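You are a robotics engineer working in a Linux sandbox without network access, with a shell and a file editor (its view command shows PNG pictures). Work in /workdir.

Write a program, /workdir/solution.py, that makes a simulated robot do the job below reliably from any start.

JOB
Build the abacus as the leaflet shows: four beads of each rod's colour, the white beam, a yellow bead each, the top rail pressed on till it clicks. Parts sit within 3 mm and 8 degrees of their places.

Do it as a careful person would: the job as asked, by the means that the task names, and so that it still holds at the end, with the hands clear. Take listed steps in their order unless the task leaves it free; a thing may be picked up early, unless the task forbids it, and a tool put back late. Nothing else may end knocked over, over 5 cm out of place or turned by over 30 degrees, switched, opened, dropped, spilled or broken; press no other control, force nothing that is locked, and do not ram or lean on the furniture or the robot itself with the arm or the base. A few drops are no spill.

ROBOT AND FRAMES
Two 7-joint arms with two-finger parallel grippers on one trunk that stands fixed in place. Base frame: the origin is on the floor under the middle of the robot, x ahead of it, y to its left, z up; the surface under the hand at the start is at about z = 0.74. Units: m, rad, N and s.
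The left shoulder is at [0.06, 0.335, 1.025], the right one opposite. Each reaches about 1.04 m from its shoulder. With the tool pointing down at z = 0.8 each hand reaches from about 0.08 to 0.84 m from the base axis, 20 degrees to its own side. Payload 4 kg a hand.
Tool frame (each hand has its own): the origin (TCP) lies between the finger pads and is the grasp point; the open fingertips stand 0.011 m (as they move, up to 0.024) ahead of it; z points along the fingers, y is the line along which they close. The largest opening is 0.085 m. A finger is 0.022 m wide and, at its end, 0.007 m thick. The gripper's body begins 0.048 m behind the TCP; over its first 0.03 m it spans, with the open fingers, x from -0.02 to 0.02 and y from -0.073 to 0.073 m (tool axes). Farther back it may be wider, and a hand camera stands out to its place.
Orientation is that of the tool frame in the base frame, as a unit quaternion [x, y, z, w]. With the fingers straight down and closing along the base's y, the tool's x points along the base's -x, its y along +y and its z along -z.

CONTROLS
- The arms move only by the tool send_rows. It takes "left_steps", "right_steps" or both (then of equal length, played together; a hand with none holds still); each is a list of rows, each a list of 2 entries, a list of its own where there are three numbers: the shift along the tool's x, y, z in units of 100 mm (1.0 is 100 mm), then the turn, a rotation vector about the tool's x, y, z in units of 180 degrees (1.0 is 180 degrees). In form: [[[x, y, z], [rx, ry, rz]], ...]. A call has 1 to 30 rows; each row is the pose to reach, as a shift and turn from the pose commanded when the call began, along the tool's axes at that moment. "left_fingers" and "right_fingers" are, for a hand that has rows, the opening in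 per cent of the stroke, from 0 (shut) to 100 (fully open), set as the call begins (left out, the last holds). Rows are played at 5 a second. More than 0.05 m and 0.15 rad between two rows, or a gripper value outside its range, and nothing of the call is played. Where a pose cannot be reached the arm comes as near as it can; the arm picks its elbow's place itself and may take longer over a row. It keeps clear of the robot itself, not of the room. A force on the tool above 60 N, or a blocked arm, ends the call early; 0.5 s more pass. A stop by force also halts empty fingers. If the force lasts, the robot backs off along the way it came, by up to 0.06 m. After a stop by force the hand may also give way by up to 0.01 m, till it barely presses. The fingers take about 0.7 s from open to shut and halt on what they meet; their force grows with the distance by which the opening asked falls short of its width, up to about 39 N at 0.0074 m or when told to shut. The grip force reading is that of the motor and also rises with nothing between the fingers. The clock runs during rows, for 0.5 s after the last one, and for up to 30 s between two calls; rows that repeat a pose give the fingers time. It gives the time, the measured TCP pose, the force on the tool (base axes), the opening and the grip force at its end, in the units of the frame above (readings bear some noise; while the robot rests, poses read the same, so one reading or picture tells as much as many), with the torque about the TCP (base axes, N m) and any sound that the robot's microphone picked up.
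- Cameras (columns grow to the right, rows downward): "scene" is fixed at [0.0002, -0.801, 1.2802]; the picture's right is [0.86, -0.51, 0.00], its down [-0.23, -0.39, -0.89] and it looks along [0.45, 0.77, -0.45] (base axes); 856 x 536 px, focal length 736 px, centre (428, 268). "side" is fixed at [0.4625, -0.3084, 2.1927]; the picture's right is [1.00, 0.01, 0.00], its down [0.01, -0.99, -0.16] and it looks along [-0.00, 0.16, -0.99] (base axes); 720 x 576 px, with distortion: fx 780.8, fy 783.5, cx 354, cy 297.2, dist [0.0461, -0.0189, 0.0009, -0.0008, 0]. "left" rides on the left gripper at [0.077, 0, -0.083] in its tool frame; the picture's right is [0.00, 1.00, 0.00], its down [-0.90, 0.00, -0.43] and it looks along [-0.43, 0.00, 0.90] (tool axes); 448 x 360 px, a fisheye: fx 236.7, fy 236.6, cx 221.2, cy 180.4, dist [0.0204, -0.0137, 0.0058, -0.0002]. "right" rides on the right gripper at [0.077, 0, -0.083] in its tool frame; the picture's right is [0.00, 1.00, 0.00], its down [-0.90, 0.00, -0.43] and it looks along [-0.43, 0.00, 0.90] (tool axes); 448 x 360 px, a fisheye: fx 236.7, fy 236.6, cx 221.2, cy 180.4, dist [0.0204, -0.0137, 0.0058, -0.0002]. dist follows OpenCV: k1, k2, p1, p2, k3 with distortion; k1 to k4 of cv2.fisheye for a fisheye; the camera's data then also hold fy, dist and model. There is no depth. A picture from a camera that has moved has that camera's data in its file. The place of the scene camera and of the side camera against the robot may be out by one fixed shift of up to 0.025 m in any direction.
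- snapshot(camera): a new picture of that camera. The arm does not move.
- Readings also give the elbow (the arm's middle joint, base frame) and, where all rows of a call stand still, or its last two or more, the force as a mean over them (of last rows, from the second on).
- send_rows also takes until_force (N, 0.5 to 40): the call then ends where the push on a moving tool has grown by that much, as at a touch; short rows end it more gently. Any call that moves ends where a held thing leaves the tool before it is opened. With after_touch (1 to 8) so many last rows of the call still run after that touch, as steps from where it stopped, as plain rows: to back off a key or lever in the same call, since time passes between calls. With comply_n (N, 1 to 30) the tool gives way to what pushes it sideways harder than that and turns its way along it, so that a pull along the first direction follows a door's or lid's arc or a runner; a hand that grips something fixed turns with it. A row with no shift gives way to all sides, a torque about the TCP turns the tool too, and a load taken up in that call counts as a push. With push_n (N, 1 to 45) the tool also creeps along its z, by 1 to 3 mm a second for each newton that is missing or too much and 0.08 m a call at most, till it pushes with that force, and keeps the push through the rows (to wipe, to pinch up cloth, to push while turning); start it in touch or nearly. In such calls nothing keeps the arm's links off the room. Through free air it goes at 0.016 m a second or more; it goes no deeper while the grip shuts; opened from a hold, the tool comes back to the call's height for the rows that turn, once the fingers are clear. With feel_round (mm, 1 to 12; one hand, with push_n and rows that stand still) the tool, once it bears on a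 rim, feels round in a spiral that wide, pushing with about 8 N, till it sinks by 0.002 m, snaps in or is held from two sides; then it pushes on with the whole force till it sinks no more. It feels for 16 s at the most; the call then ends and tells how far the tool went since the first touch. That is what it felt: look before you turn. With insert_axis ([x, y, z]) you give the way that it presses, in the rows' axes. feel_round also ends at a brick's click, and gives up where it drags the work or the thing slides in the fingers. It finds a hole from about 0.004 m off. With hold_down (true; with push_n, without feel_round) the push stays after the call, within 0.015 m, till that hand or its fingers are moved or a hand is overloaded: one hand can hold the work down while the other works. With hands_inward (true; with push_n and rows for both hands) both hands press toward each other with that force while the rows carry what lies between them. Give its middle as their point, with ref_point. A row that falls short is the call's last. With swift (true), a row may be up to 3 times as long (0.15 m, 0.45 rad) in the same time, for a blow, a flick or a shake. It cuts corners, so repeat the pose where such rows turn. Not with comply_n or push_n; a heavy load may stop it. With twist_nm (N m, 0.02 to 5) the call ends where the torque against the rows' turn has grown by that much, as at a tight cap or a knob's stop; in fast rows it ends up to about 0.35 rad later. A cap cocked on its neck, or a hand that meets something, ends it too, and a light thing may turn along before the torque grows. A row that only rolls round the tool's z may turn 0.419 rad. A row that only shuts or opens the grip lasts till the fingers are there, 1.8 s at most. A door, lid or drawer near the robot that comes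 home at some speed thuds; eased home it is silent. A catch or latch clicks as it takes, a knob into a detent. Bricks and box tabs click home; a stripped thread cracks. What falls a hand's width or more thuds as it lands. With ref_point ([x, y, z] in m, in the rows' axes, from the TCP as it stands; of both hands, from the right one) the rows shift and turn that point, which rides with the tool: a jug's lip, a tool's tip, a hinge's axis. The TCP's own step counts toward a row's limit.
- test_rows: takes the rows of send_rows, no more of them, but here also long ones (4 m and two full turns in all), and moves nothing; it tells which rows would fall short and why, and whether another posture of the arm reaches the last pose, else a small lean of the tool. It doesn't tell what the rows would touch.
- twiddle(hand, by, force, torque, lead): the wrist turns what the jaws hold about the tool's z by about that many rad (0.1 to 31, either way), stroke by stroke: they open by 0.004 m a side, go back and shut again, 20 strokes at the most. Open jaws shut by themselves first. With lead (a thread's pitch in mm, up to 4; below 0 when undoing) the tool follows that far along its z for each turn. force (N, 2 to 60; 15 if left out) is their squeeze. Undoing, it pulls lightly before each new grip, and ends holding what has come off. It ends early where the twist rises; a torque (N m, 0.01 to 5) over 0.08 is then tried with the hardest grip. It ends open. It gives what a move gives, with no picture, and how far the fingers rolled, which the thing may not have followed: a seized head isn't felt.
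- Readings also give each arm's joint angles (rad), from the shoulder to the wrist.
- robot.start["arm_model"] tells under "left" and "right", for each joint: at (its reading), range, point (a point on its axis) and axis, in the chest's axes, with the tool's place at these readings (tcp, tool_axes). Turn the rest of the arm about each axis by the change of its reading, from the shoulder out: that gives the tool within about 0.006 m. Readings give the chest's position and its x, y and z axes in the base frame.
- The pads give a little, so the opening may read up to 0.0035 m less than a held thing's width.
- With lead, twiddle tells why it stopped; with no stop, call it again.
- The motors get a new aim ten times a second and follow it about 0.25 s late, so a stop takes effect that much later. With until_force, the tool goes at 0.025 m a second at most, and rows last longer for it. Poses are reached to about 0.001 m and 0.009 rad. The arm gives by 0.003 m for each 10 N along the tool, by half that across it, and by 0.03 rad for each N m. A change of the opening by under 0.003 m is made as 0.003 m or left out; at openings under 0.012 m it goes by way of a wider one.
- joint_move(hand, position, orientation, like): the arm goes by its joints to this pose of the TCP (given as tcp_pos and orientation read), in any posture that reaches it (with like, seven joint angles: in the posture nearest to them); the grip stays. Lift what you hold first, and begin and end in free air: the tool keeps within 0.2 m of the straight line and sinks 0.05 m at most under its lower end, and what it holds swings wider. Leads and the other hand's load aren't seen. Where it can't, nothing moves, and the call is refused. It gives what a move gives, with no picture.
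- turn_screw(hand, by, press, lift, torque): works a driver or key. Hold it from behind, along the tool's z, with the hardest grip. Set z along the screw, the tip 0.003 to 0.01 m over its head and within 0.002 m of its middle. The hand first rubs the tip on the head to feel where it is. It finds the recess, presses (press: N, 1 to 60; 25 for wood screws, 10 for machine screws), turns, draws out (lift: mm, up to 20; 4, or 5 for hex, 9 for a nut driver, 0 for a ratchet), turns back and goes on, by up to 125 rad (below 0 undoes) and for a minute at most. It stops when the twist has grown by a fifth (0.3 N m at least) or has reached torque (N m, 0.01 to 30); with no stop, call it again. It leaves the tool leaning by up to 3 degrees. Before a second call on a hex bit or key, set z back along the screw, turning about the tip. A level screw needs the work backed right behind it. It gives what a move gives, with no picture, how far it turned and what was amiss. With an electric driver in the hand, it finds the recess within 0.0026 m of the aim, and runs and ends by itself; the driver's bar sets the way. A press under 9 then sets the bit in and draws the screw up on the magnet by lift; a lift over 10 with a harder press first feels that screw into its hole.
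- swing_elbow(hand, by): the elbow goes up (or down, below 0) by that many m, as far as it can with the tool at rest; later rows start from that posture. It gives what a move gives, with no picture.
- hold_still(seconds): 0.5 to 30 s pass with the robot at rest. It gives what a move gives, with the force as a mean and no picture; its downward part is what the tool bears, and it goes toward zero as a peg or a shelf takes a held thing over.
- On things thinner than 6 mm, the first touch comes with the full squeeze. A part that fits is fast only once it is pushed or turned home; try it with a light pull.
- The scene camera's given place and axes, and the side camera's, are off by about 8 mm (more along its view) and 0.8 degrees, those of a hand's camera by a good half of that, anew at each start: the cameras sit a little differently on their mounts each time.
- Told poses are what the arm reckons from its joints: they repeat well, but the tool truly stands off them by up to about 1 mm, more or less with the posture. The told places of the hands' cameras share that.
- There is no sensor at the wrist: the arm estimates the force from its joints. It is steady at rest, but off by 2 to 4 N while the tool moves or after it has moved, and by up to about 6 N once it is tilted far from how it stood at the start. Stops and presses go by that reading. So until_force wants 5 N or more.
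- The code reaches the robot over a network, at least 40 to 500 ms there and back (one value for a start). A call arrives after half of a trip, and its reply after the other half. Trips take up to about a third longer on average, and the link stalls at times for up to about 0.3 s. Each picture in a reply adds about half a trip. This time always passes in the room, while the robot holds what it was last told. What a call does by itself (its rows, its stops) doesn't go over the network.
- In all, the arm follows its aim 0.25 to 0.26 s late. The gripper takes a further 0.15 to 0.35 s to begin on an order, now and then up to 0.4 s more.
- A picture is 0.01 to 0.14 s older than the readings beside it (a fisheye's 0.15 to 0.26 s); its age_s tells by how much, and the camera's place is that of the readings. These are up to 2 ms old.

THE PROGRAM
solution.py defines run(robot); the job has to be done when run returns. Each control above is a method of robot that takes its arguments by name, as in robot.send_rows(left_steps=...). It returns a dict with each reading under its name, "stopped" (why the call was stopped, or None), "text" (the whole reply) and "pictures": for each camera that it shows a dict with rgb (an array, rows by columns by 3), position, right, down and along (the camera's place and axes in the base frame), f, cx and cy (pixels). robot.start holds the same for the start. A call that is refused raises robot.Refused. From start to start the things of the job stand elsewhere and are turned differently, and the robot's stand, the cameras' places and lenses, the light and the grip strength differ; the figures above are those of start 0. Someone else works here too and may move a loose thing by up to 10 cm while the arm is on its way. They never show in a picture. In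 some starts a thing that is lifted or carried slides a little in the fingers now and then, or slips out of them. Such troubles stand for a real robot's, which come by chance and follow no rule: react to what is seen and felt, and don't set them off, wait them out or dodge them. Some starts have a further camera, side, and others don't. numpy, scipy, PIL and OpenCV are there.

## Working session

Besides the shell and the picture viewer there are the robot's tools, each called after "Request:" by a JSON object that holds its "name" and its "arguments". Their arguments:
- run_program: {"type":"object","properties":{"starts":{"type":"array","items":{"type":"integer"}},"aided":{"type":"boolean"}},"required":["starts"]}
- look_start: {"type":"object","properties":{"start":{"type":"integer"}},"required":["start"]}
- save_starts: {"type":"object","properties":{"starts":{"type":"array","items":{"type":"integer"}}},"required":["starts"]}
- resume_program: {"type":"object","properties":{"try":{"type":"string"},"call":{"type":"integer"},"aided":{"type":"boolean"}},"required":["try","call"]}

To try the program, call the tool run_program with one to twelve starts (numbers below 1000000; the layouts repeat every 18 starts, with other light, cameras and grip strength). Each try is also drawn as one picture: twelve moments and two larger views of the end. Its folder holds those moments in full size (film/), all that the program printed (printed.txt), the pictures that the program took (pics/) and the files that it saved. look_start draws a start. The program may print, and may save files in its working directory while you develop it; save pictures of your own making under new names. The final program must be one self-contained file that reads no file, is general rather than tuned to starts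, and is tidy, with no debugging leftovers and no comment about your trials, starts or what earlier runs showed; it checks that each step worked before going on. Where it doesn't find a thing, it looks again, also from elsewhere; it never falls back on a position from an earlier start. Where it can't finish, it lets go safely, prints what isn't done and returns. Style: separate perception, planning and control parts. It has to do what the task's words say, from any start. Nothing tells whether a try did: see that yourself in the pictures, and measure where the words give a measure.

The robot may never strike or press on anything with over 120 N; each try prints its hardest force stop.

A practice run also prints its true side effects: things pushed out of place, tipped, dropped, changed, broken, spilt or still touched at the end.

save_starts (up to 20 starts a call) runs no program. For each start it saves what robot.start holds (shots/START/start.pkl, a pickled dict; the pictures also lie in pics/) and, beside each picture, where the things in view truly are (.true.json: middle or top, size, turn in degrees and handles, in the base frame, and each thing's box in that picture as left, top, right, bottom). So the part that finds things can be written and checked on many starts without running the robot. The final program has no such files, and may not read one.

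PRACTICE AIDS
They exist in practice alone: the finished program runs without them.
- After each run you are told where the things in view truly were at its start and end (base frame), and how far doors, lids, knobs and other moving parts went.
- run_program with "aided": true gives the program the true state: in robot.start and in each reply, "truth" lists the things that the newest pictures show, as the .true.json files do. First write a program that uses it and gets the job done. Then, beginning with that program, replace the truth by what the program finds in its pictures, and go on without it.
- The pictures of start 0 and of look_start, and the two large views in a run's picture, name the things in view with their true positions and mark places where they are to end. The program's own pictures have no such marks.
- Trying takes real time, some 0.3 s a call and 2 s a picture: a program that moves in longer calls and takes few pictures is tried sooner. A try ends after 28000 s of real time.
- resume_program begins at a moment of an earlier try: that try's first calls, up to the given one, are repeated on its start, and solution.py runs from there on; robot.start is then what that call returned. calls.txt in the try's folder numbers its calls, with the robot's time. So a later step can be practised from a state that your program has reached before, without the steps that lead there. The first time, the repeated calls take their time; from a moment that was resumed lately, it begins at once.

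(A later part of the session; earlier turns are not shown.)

View /workdir/dev/a.png

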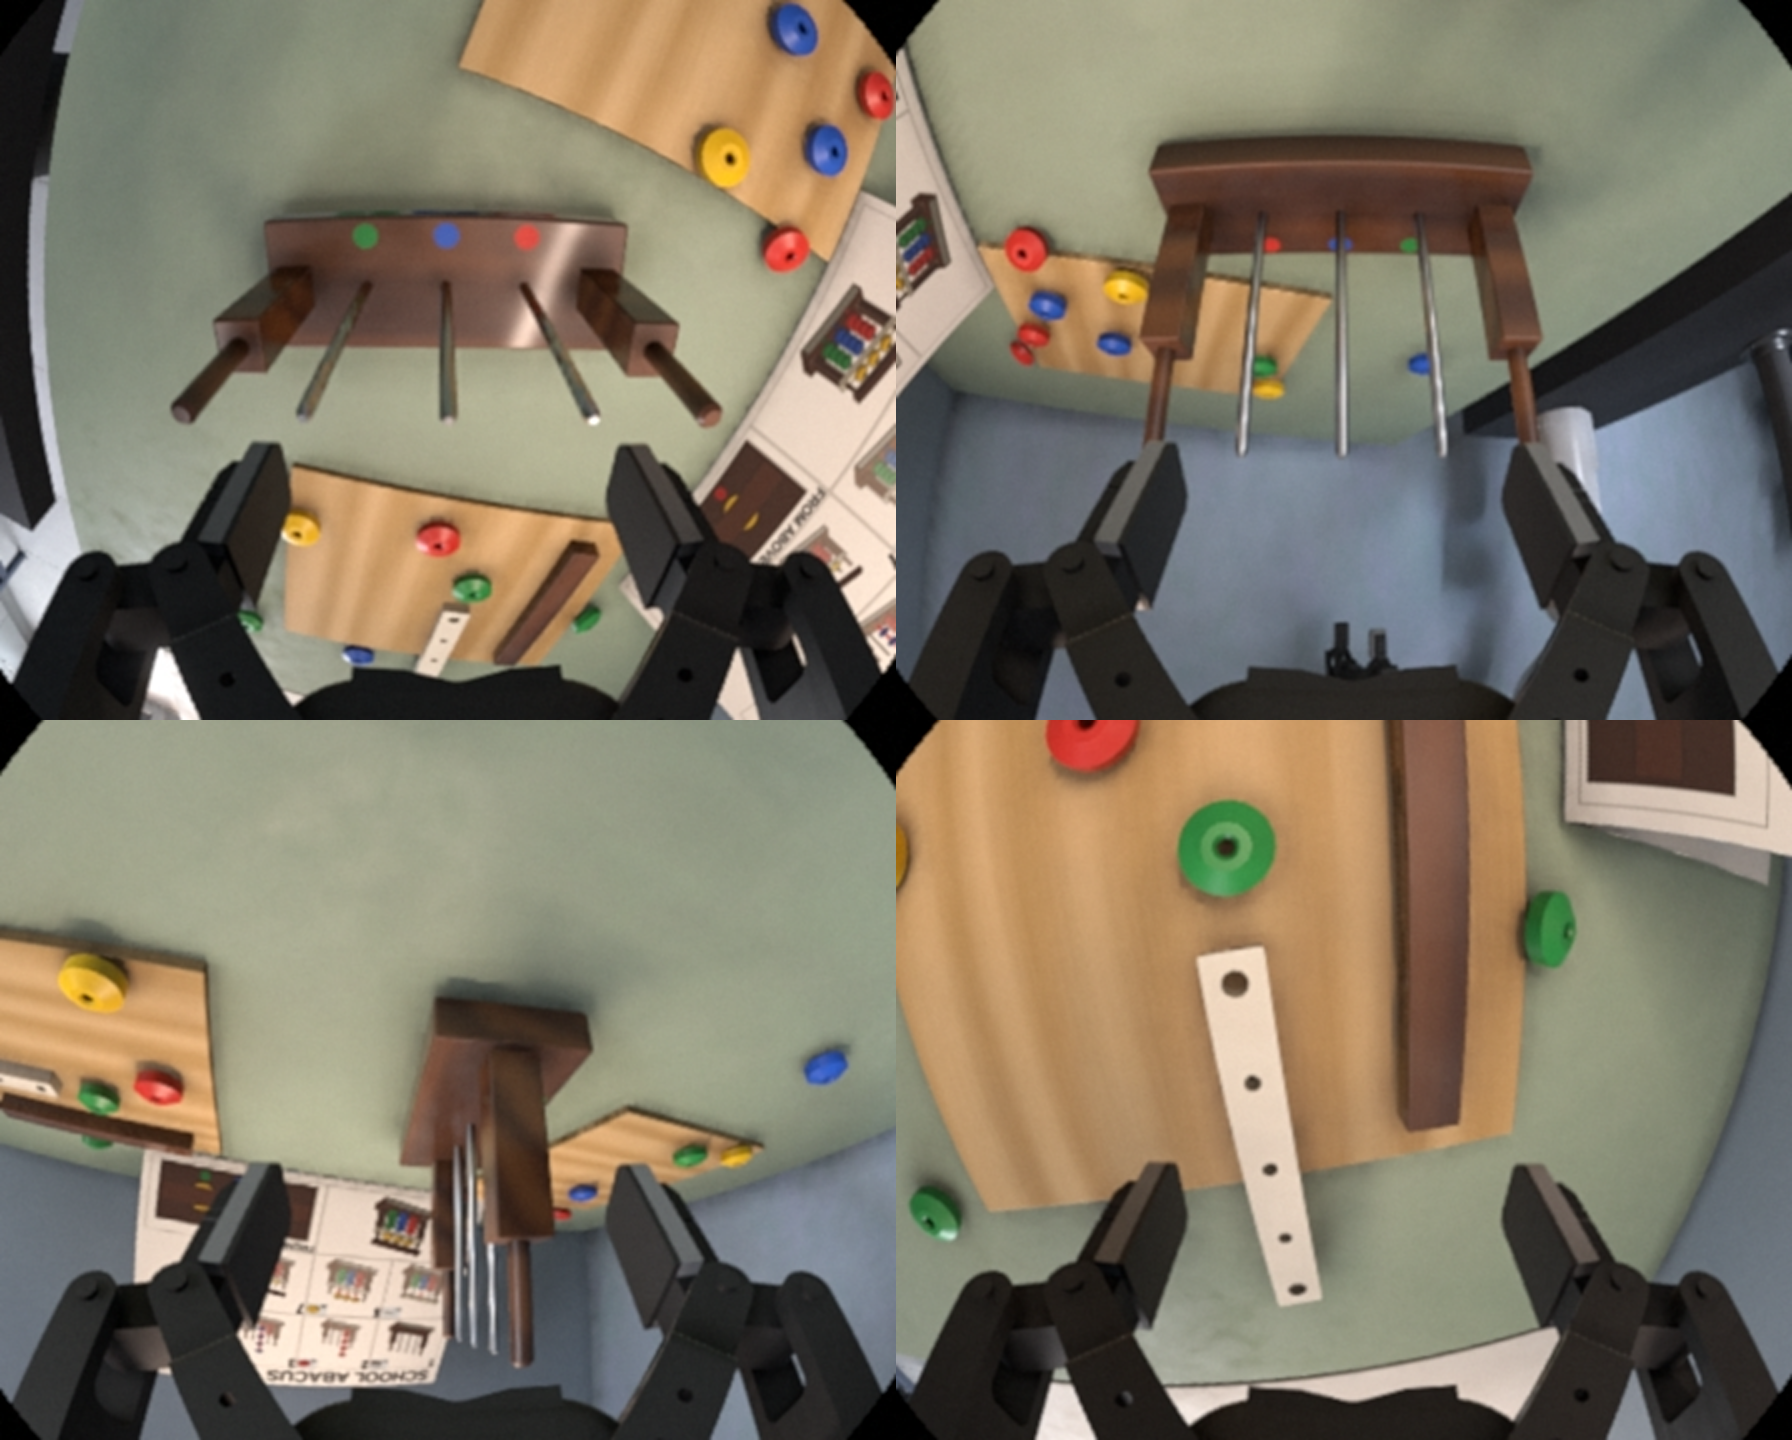

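Request:
{"name": "save_starts", "arguments": {"starts": [18,19,20,21,22,23,24,25,26,27,28,29,30,31,32,33,34,35,36,37]}}

```text
shots/18: start.pkl, pics/000_scene.true.json, pics/000_right.true.json, pics/000_left.true.json, pics/000_side.true.json
shots/19: start.pkl, pics/000_scene.true.json, pics/000_right.true.json, pics/000_left.true.json, pics/000_side.true.json
shots/20: start.pkl, pics/000_scene.true.json, pics/000_right.true.json, pics/000_left.true.json, pics/000_side.true.json
shots/21: start.pkl, pics/000_scene.true.json, pics/000_right.true.json, pics/000_left.true.json, pics/000_side.true.json
shots/22: start.pkl, pics/000_scene.true.json, pics/000_right.true.json, pics/000_left.true.json, pics/000_side.true.json
shots/23: start.pkl, pics/000_scene.true.json, pics/000_right.true.json, pics/000_left.true.json, pics/000_side.true.json
shots/24: start.pkl, pics/000_scene.true.json, pics/000_right.true.json, pics/000_left.true.json, pics/000_side.true.json
shots/25: start.pkl, pics/000_scene.true.json, pics/000_right.true.json, pics/000_left.true.json, pics/000_side.true.json
shots/26: start.pkl, pics/000_scene.true.json, pics/000_right.true.json, pics/000_left.true.json, pics/000_side.true.json
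shots/27: start.pkl, pics/000_scene.true.json, pics/000_right.true.json, pics/000_left.true.json, pics/000_side.true.json
shots/28: start.pkl, pics/000_scene.true.json, pics/000_right.true.json, pics/000_left.true.json, pics/000_side.true.json
shots/29: start.pkl, pics/000_scene.true.json, pics/000_right.true.json, pics/000_left.true.json, pics/000_side.true.json
shots/30: start.pkl, pics/000_scene.true.json, pics/000_right.true.json, pics/000_left.true.json, pics/000_side.true.json
shots/31: start.pkl, pics/000_scene.true.json, pics/000_right.true.json, pics/000_left.true.json, pics/000_side.true.json
shots/32: start.pkl, pics/000_scene.true.json, pics/000_right.true.json, pics/000_left.true.json, pics/000_side.true.json
shots/33: start.pkl, pics/000_scene.true.json, pics/000_right.true.json, pics/000_left.true.json, pics/000_side.true.json
shots/34: start.pkl, pics/000_scene.true.json, pics/000_right.true.json, pics/000_left.true.json, pics/000_side.true.json
shots/35: start.pkl, pics/000_scene.true.json, pics/000_right.true.json, pics/000_left.true.json, pics/000_side.true.json
shots/36: start.pkl, pics/000_scene.true.json, pics/000_right.true.json, pics/000_left.true.json, pics/000_side.true.json
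shots/37: start.pkl, pics/000_scene.true.json, pics/000_right.true.json, pics/000_left.true.json, pics/000_side.true.json
```

```bash
cd /workdir; python3 -c "
import cv2,numpy as np,os,pickle
ims=[cv2.imread(f'shots/{i}/pics/000_{\"right\" if i%2 else \"left\"}.png') for i in range(35)]
ims=[cv2.resize(m,(280,225),interpolation=cv2.INTER_AREA) for m in ims]
cv2.imwrite('dev/a.png',np.vstack([np.hstack(ims[i:i+7]) for i in range(0,35,7)]))
from scipy.spatial.transform import Rotation as Rot
np.set_printoptions(precision=4,suppress=True,linewidth=200)
for i in range(0,38,4):
    s=pickle.load(open(f'shots/{i}/start.pkl','rb'))
    p=s['pictures']['right'];R=Rot.from_quat(s['right_orientation']).as_matrix()
    print(i,list(s['pictures']),p['rgb'].shape,p['f'],p['cx'],p['cy'],p['dist'],R.T@(p['position']-s['right_tcp_pos']),R.T@p['along'],R.T@p['right'],s['pictures']['left']['f'])
print([i for i in range(38) if not os.path.exists(f'shots/{i}/pics/000_side.png')])
"
```

```text
0 ['scene', 'right', 'left', 'side'] (360, 448, 3) 236.7 221.2 180.4 [ 0.0204 -0.0137  0.0058 -0.0002] [ 0.0769  0.0006 -0.0825] [-0.4312  0.002   0.9023] [ 0.0019  1.     -0.0013] 236.7
4 ['scene', 'right', 'left', 'side'] (360, 448, 3) 236.7 221.2 180.4 [ 0.0204 -0.0137  0.0058 -0.0002] [ 0.0763  0.0003 -0.0826] [-0.4298 -0.0017  0.9029] [-0.0015  1.      0.0012] 236.7
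8 ['scene', 'right', 'left', 'side'] (360, 448, 3) 236.7 221.2 180.4 [ 0.0204 -0.0137  0.0058 -0.0002] [ 0.0772 -0.0002 -0.0827] [-0.4302 -0.0003  0.9027] [0.002  1.     0.0013] 236.7
12 ['scene', 'right', 'left', 'side'] (360, 448, 3) 236.7 221.2 180.4 [ 0.0204 -0.0137  0.0058 -0.0002] [ 0.077  -0.0005 -0.0826] [-0.4311  0.0013  0.9023] [ 0.0009  1.     -0.001 ] 236.7
16 ['scene', 'right', 'left', 'side'] (360, 448, 3) 236.7 221.2 180.4 [ 0.0204 -0.0137  0.0058 -0.0002] [ 0.0765  0.0003 -0.0822] [-0.43   -0.0001  0.9028] [-0.0004  1.      0.    ] 236.7
20 ['scene', 'right', 'left', 'side'] (360, 448, 3) 236.7 221.2 180.4 [ 0.0204 -0.0137  0.0058 -0.0002] [ 0.0771 -0.0001 -0.083 ] [-0.4295  0.0003  0.9032] [-0.0012  1.     -0.0009] 236.7
24 ['scene', 'right', 'left', 'side'] (360, 448, 3) 236.7 221.2 180.4 [ 0.0204 -0.0137  0.0058 -0.0002] [ 0.0765  0.0003 -0.0828] [-0.4304  0.0012  0.9027] [ 0.0015  1.     -0.0006] 236.7
28 ['scene', 'right', 'left', 'side'] (360, 448, 3) 236.7 221.2 180.4 [ 0.0204 -0.0137  0.0058 -0.0002] [ 0.0773  0.0003 -0.0824] [-0.4322 -0.0005  0.9018] [0.0008 1.     0.0009] 236.7
32 ['scene', 'right', 'left', 'side'] (360, 448, 3) 236.7 221.2 180.4 [ 0.0204 -0.0137  0.0058 -0.0002] [ 0.0763  0.0003 -0.0825] [-0.4295  0.0008  0.9031] [-0.001   1.     -0.0014] 236.7
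36 ['scene', 'right', 'left', 'side'] (360, 448, 3) 236.7 221.2 180.4 [ 0.0204 -0.0137  0.0058 -0.0002] [ 0.0774  0.     -0.0828] [-0.431  -0.0008  0.9024] [0.0001 1.     0.0009] 236.7
[]
```

View /workdir/dev/a.png

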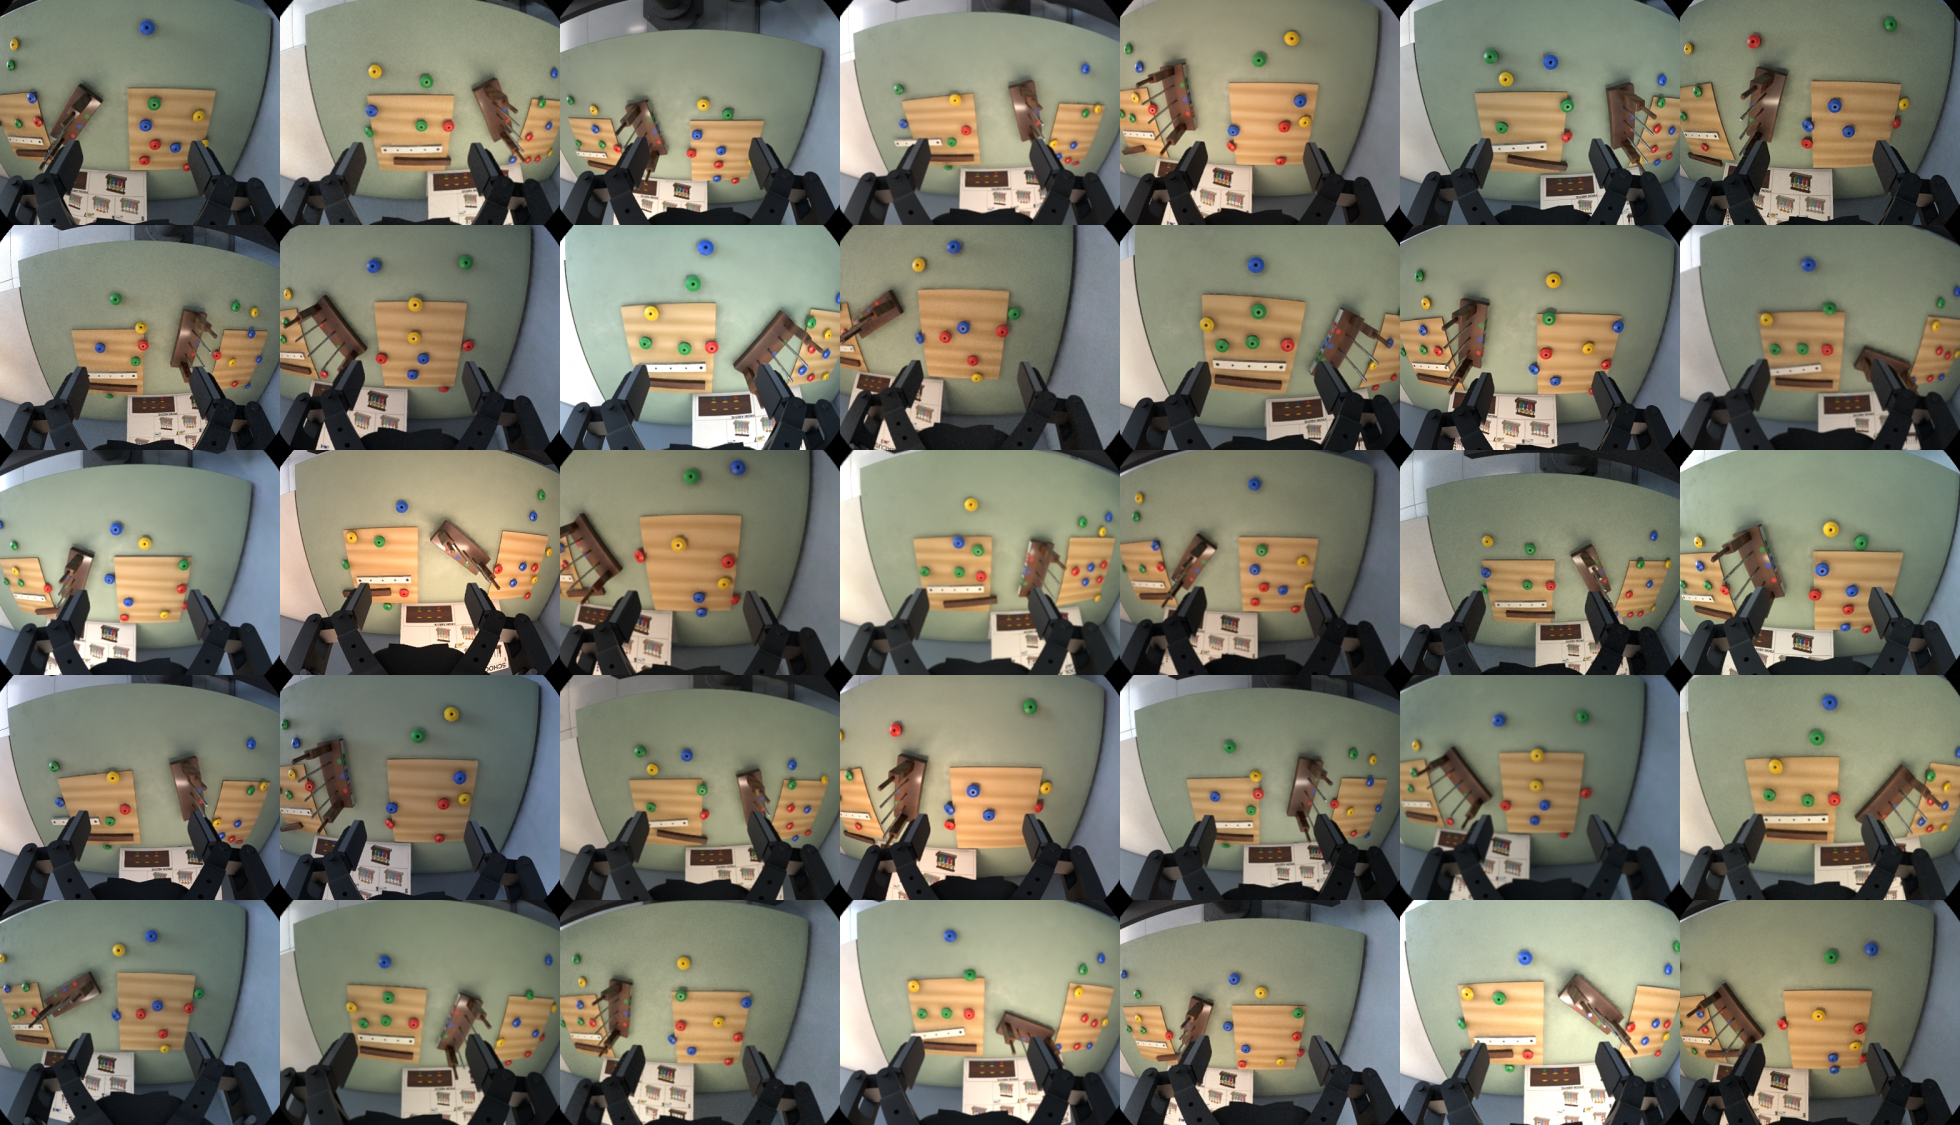

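```bash
cd /workdir; python3 - <<'E'
import cv2,numpy as np,pickle,json
from scipy.spatial.transform import Rotation as Rot
np.set_printoptions(precision=4,suppress=True,linewidth=200)
L=[l for l in pickle.load(open('runs/004_start3/log.pkl','rb')) if l[0]=='snap']
for l in L[:26:3]:
    p=l[1]['pictures']['right'];s=l[2];R=Rot.from_quat(s['right_orientation']).as_matrix()
    print(R.T@(p['position']-s['right_tcp_pos']),R.T@p['along'],R.T@p['right'],p['age_s'])
# hue/sat scatter of all pixels, raw and balanced on the table colour
def hs(m):
    h=cv2.cvtColor((m/255.).astype('f'),cv2.COLOR_RGB2HSV);return h
H=np.zeros((2,300,900));tab=[]
for i in range(38):
    s=pickle.load(open(f'shots/{i}/start.pkl','rb'))
    for c in ('left','right'):
        m=s['pictures'][c]['rgb'].astype('f');h=hs(m)
        t=(m[...,1]>m[...,0])&(m[...,1]>m[...,2])&(h[...,1]<0.4)&(h[...,2]>0.25)
        tc=np.median(m[t],0);tab.append(tc)
        for k,mm in enumerate((m,m*np.array([0.9,1,0.85])*tc[1]/tc)):
            h=hs(mm);ok=h[...,2]>0.15
            np.add.at(H[k],((299-h[...,1][ok]*299).astype(int),(((h[...,0][ok]+30)%360)*2.499).astype(int)),1)
tab=np.array(tab);print(np.percentile(tab/tab[:,1:2],[0,10,50,90,100],axis=0),np.percentile(tab[:,1],[0,10,50,90,100]))
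im=cv2.applyColorMap((np.log1p(np.vstack(H))/np.log1p(3000)*255).clip(0,255).astype('uint8'),cv2.COLORMAP_INFERNO)
for a in range(0,360,30): cv2.putText(im,str(a-30),(int(a*2.5),310),0,0.4,(255,255,255),1)
for k in (0,300):
  for s_ in (0.25,0.5,0.75): cv2.line(im,(0,int(k+299-s_*299)),(900,int(k+299-s_*299)),(90,90,90),1)
cv2.imwrite('dev/a.png',im)
E
```

```text
[ 0.0766 -0.0004 -0.0827] [-0.4304  0.      0.9027] [0.0007 1.     0.0003] 0.204
[ 0.0762 -0.0004 -0.0826] [-0.4302 -0.001   0.9028] [0.0013 1.0001 0.0017] 0.198
[ 0.0763 -0.0001 -0.0827] [-0.4303  0.0005  0.9027] [-0.0002  1.     -0.0006] 0.176
[ 0.0771  0.0003 -0.0823] [-0.4299  0.0021  0.903 ] [ 0.0027  1.     -0.0009] 0.178
[ 0.0772 -0.0001 -0.083 ] [-0.4286 -0.0003  0.9035] [-0.0005  0.9999  0.0001] 0.188
[ 0.0768 -0.0004 -0.0828] [-0.4291 -0.0007  0.9033] [-0.0001  0.9999  0.0007] 0.199
[ 0.077  -0.0004 -0.0825] [-0.4314  0.0003  0.9022] [ 0.0005  1.     -0.0001] 0.194
[ 0.0771  0.0003 -0.0827] [-0.4306  0.0024  0.9026] [ 0.002   1.     -0.0018] 0.203
[ 0.077  -0.0004 -0.0825] [-0.4299  0.0013  0.903 ] [ 0.0006  1.     -0.0012] 0.184
[[0.8889 1.     0.7597]
 [0.905  1.     0.8226]
 [0.9466 1.     0.8568]
 [0.9696 1.     0.8895]
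 [0.9793 1.     0.964 ]] [100.  114.5 132.  159.5 191. ]
```

View /workdir/dev/a.png

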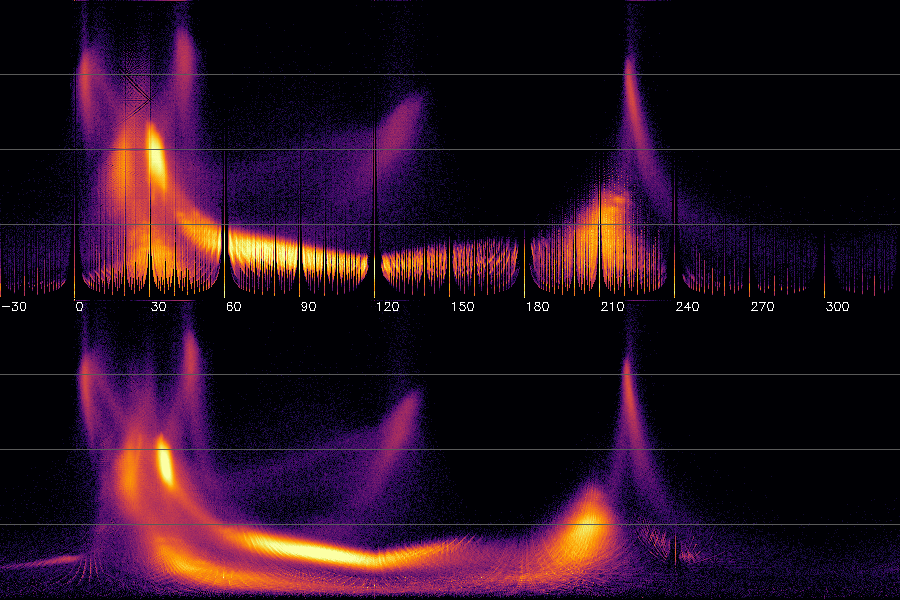

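```bash
mkdir -p /workdir/src; cd /workdir; cat > src/10_geometry.py <<'E'
"""Builds the school abacus with two arms and their hand cameras.

Geometry    frames, convex solids and the models of the parts
Perception  finds the parts by colour and fits their outlines to the pictures
Planning    arm kinematics, clearances, grips and paths
Control     moves, grips and the steps of the leaflet, each with its check
"""
import itertools

import cv2
import numpy as np
from scipy import ndimage
from scipy.spatial import ConvexHull
from scipy.spatial.transform import Rotation

# ============================================================================
# Geometry
# ============================================================================

MM = 0.001
DEG = np.pi / 180
UP = np.array([0.0, 0.0, 1.0])


def unit(v):
    v = np.asarray(v, float)
    return v / np.maximum(np.linalg.norm(v, axis=-1, keepdims=True), 1e-12)


def turn(rotvec):
    """The rotation matrix of a rotation vector."""
    return cv2.Rodrigues(np.asarray(rotvec, float).reshape(3, 1))[0]


def rotvec(matrix):
    return Rotation.from_matrix(matrix).as_rotvec()


def turn_between(a, b):
    """The smallest rotation that takes direction a to direction b."""
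    a, b = unit(a), unit(b)
    axis = np.cross(a, b)
    return turn(unit(axis) * np.arctan2(np.linalg.norm(axis), a @ b))


def angle_between(a, b):
    return float(np.arccos(np.clip(unit(a) @ unit(b), -1, 1)))


def frame(place=(0, 0, 0), axes=None):
    """A pose as a 4 x 4 matrix."""
    pose = np.eye(4)
    pose[:3, 3] = place
    if axes is not None:
        pose[:3, :3] = axes
    return pose


def upright(place, yaw=0.0):
    return frame(place, turn(UP * yaw))


def inverse(pose):
    return frame(-pose[:3, :3].T @ pose[:3, 3], pose[:3, :3].T)


def shifted(pose, shift):
    return frame(pose[:3, 3] + shift, pose[:3, :3])


def apply(pose, points):
    return np.asarray(points, float) @ pose[:3, :3].T + pose[:3, 3]


def yaw_of(pose):
    return float(np.arctan2(pose[1, 0], pose[0, 0]))


def tilt_of(pose):
    return angle_between(pose[:3, 2], UP)


def wrap(angle):
    return (angle + np.pi) % (2 * np.pi) - np.pi


def flat_distance(a, b):
    return float(np.hypot(a[0] - b[0], a[1] - b[1]))


class Solid:
    """A convex solid of one paint. A mark is a flat patch on another solid."""

    def __init__(self, corners, paint=None, mark=False):
        self.corners = np.asarray(corners, float)
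        self.paint, self.mark = paint, mark
        hull = ConvexHull(self.corners)
        self.planes, face = np.unique(hull.equations.round(7), axis=0, return_inverse=True)
        face = face.ravel()
        edges = [(face[i], face[j], *np.delete(hull.simplices[i], k))
                 for i, row in enumerate(hull.neighbors) for k, j in enumerate(row)
                 if face[i] < face[j]]
        self.edges = np.array(edges)
        self.low, self.high = self.corners.min(0), self.corners.max(0)
        self.middle = (self.low + self.high) / 2
        self.radius = np.linalg.norm(self.corners - self.middle, axis=1).max()

    def outline(self, eye, spacing):
        """Points on the outline seen from eye, its direction there and the length each stands for.

        The spacing is an angle at the eye.
        """
        facing = self.planes[:, :3] @ eye + self.planes[:, 3] > 0
        rim = self.edges[facing[self.edges[:, 0]] != facing[self.edges[:, 1]]]
        a, b = self.corners[rim[:, 2]], self.corners[rim[:, 3]]
        span = np.linalg.norm(unit(a - eye) - unit(b - eye), axis=1) / spacing
        count = np.maximum(1, span.round().astype(int))
        edge = np.repeat(np.arange(len(rim)), count)
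        part = (np.arange(len(edge)) - (np.cumsum(count) - count)[edge] + 0.5) / count[edge]
        return a[edge] + (b - a)[edge] * part[:, None], unit(b - a)[edge], (span / count)[edge]

    def hides(self, eye, points, grow=0.0):
        """Which points lie behind this solid as seen from eye."""
        ways = points - eye
        near = np.linalg.norm(np.cross(unit(ways), self.middle - eye), axis=1) < self.radius + 2 * abs(grow)
        hidden = np.zeros(len(points), bool)
        rate = ways[near] @ self.planes[:, :3].T
        rate[np.abs(rate) < 1e-12] = 1e-12
        reach = (grow - self.planes[:, :3] @ eye - self.planes[:, 3]) / rate
        enter = np.where(rate < 0, reach, 0).max(1, initial=0)
        leave = np.where(rate > 0, reach, 1).min(1, initial=1)
        hidden[near] = enter < leave
        return hidden

    def distance(self, points):
        """The distance of points from the box round this solid, negative inside."""
        out = np.maximum(self.low - points, points - self.high)
        return np.linalg.norm(np.maximum(out, 0), axis=-1) + np.minimum(out.max(-1), 0)


def box(low, high, paint=None):
    return Solid(np.array(list(itertools.product(*zip(low, high)))) * MM, paint)


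def lathe(x, y, profile, paint=None, sides=32, mark=False):
    """A solid of revolution about the upright through (x, y); the profile lists (radius, z) in mm."""
    angles = np.arange(sides) * 2 * np.pi / sides
    fill = 2 / (1 + np.cos(np.pi / sides))
    return Solid(np.array([(x + r * fill * np.cos(a), y + r * fill * np.sin(a), z)
                           for r, z in profile for a in angles]) * MM, paint, mark)


def spot(x, y, z, radius, paint):
    return lathe(x, y, [(radius, z), (radius, z + 0.02)], paint, 24, mark=True)
E
cat > dev/t1.py <<'E'
import pickle
exec(open('src/10_geometry.py').read())
np.set_printoptions(precision=4,suppress=True,linewidth=200)
L=[l for l in pickle.load(open('runs/004_start3/log.pkl','rb')) if l[0]=='snap']
g=lambda i:list(L[i][1]['pictures'].values())[0]['rgb'][...,::-1]
a=cv2.resize(g(12)[60:240,110:340],None,fx=5,fy=5,interpolation=cv2.INTER_CUBIC)
b=cv2.resize(g(20)[20:200,120:240],None,fx=5,fy=5,interpolation=cv2.INTER_CUBIC)
cv2.imwrite('dev/a.png',np.hstack([a,b]))
E
python3 dev/t1.py
```

```text
(no output)
```

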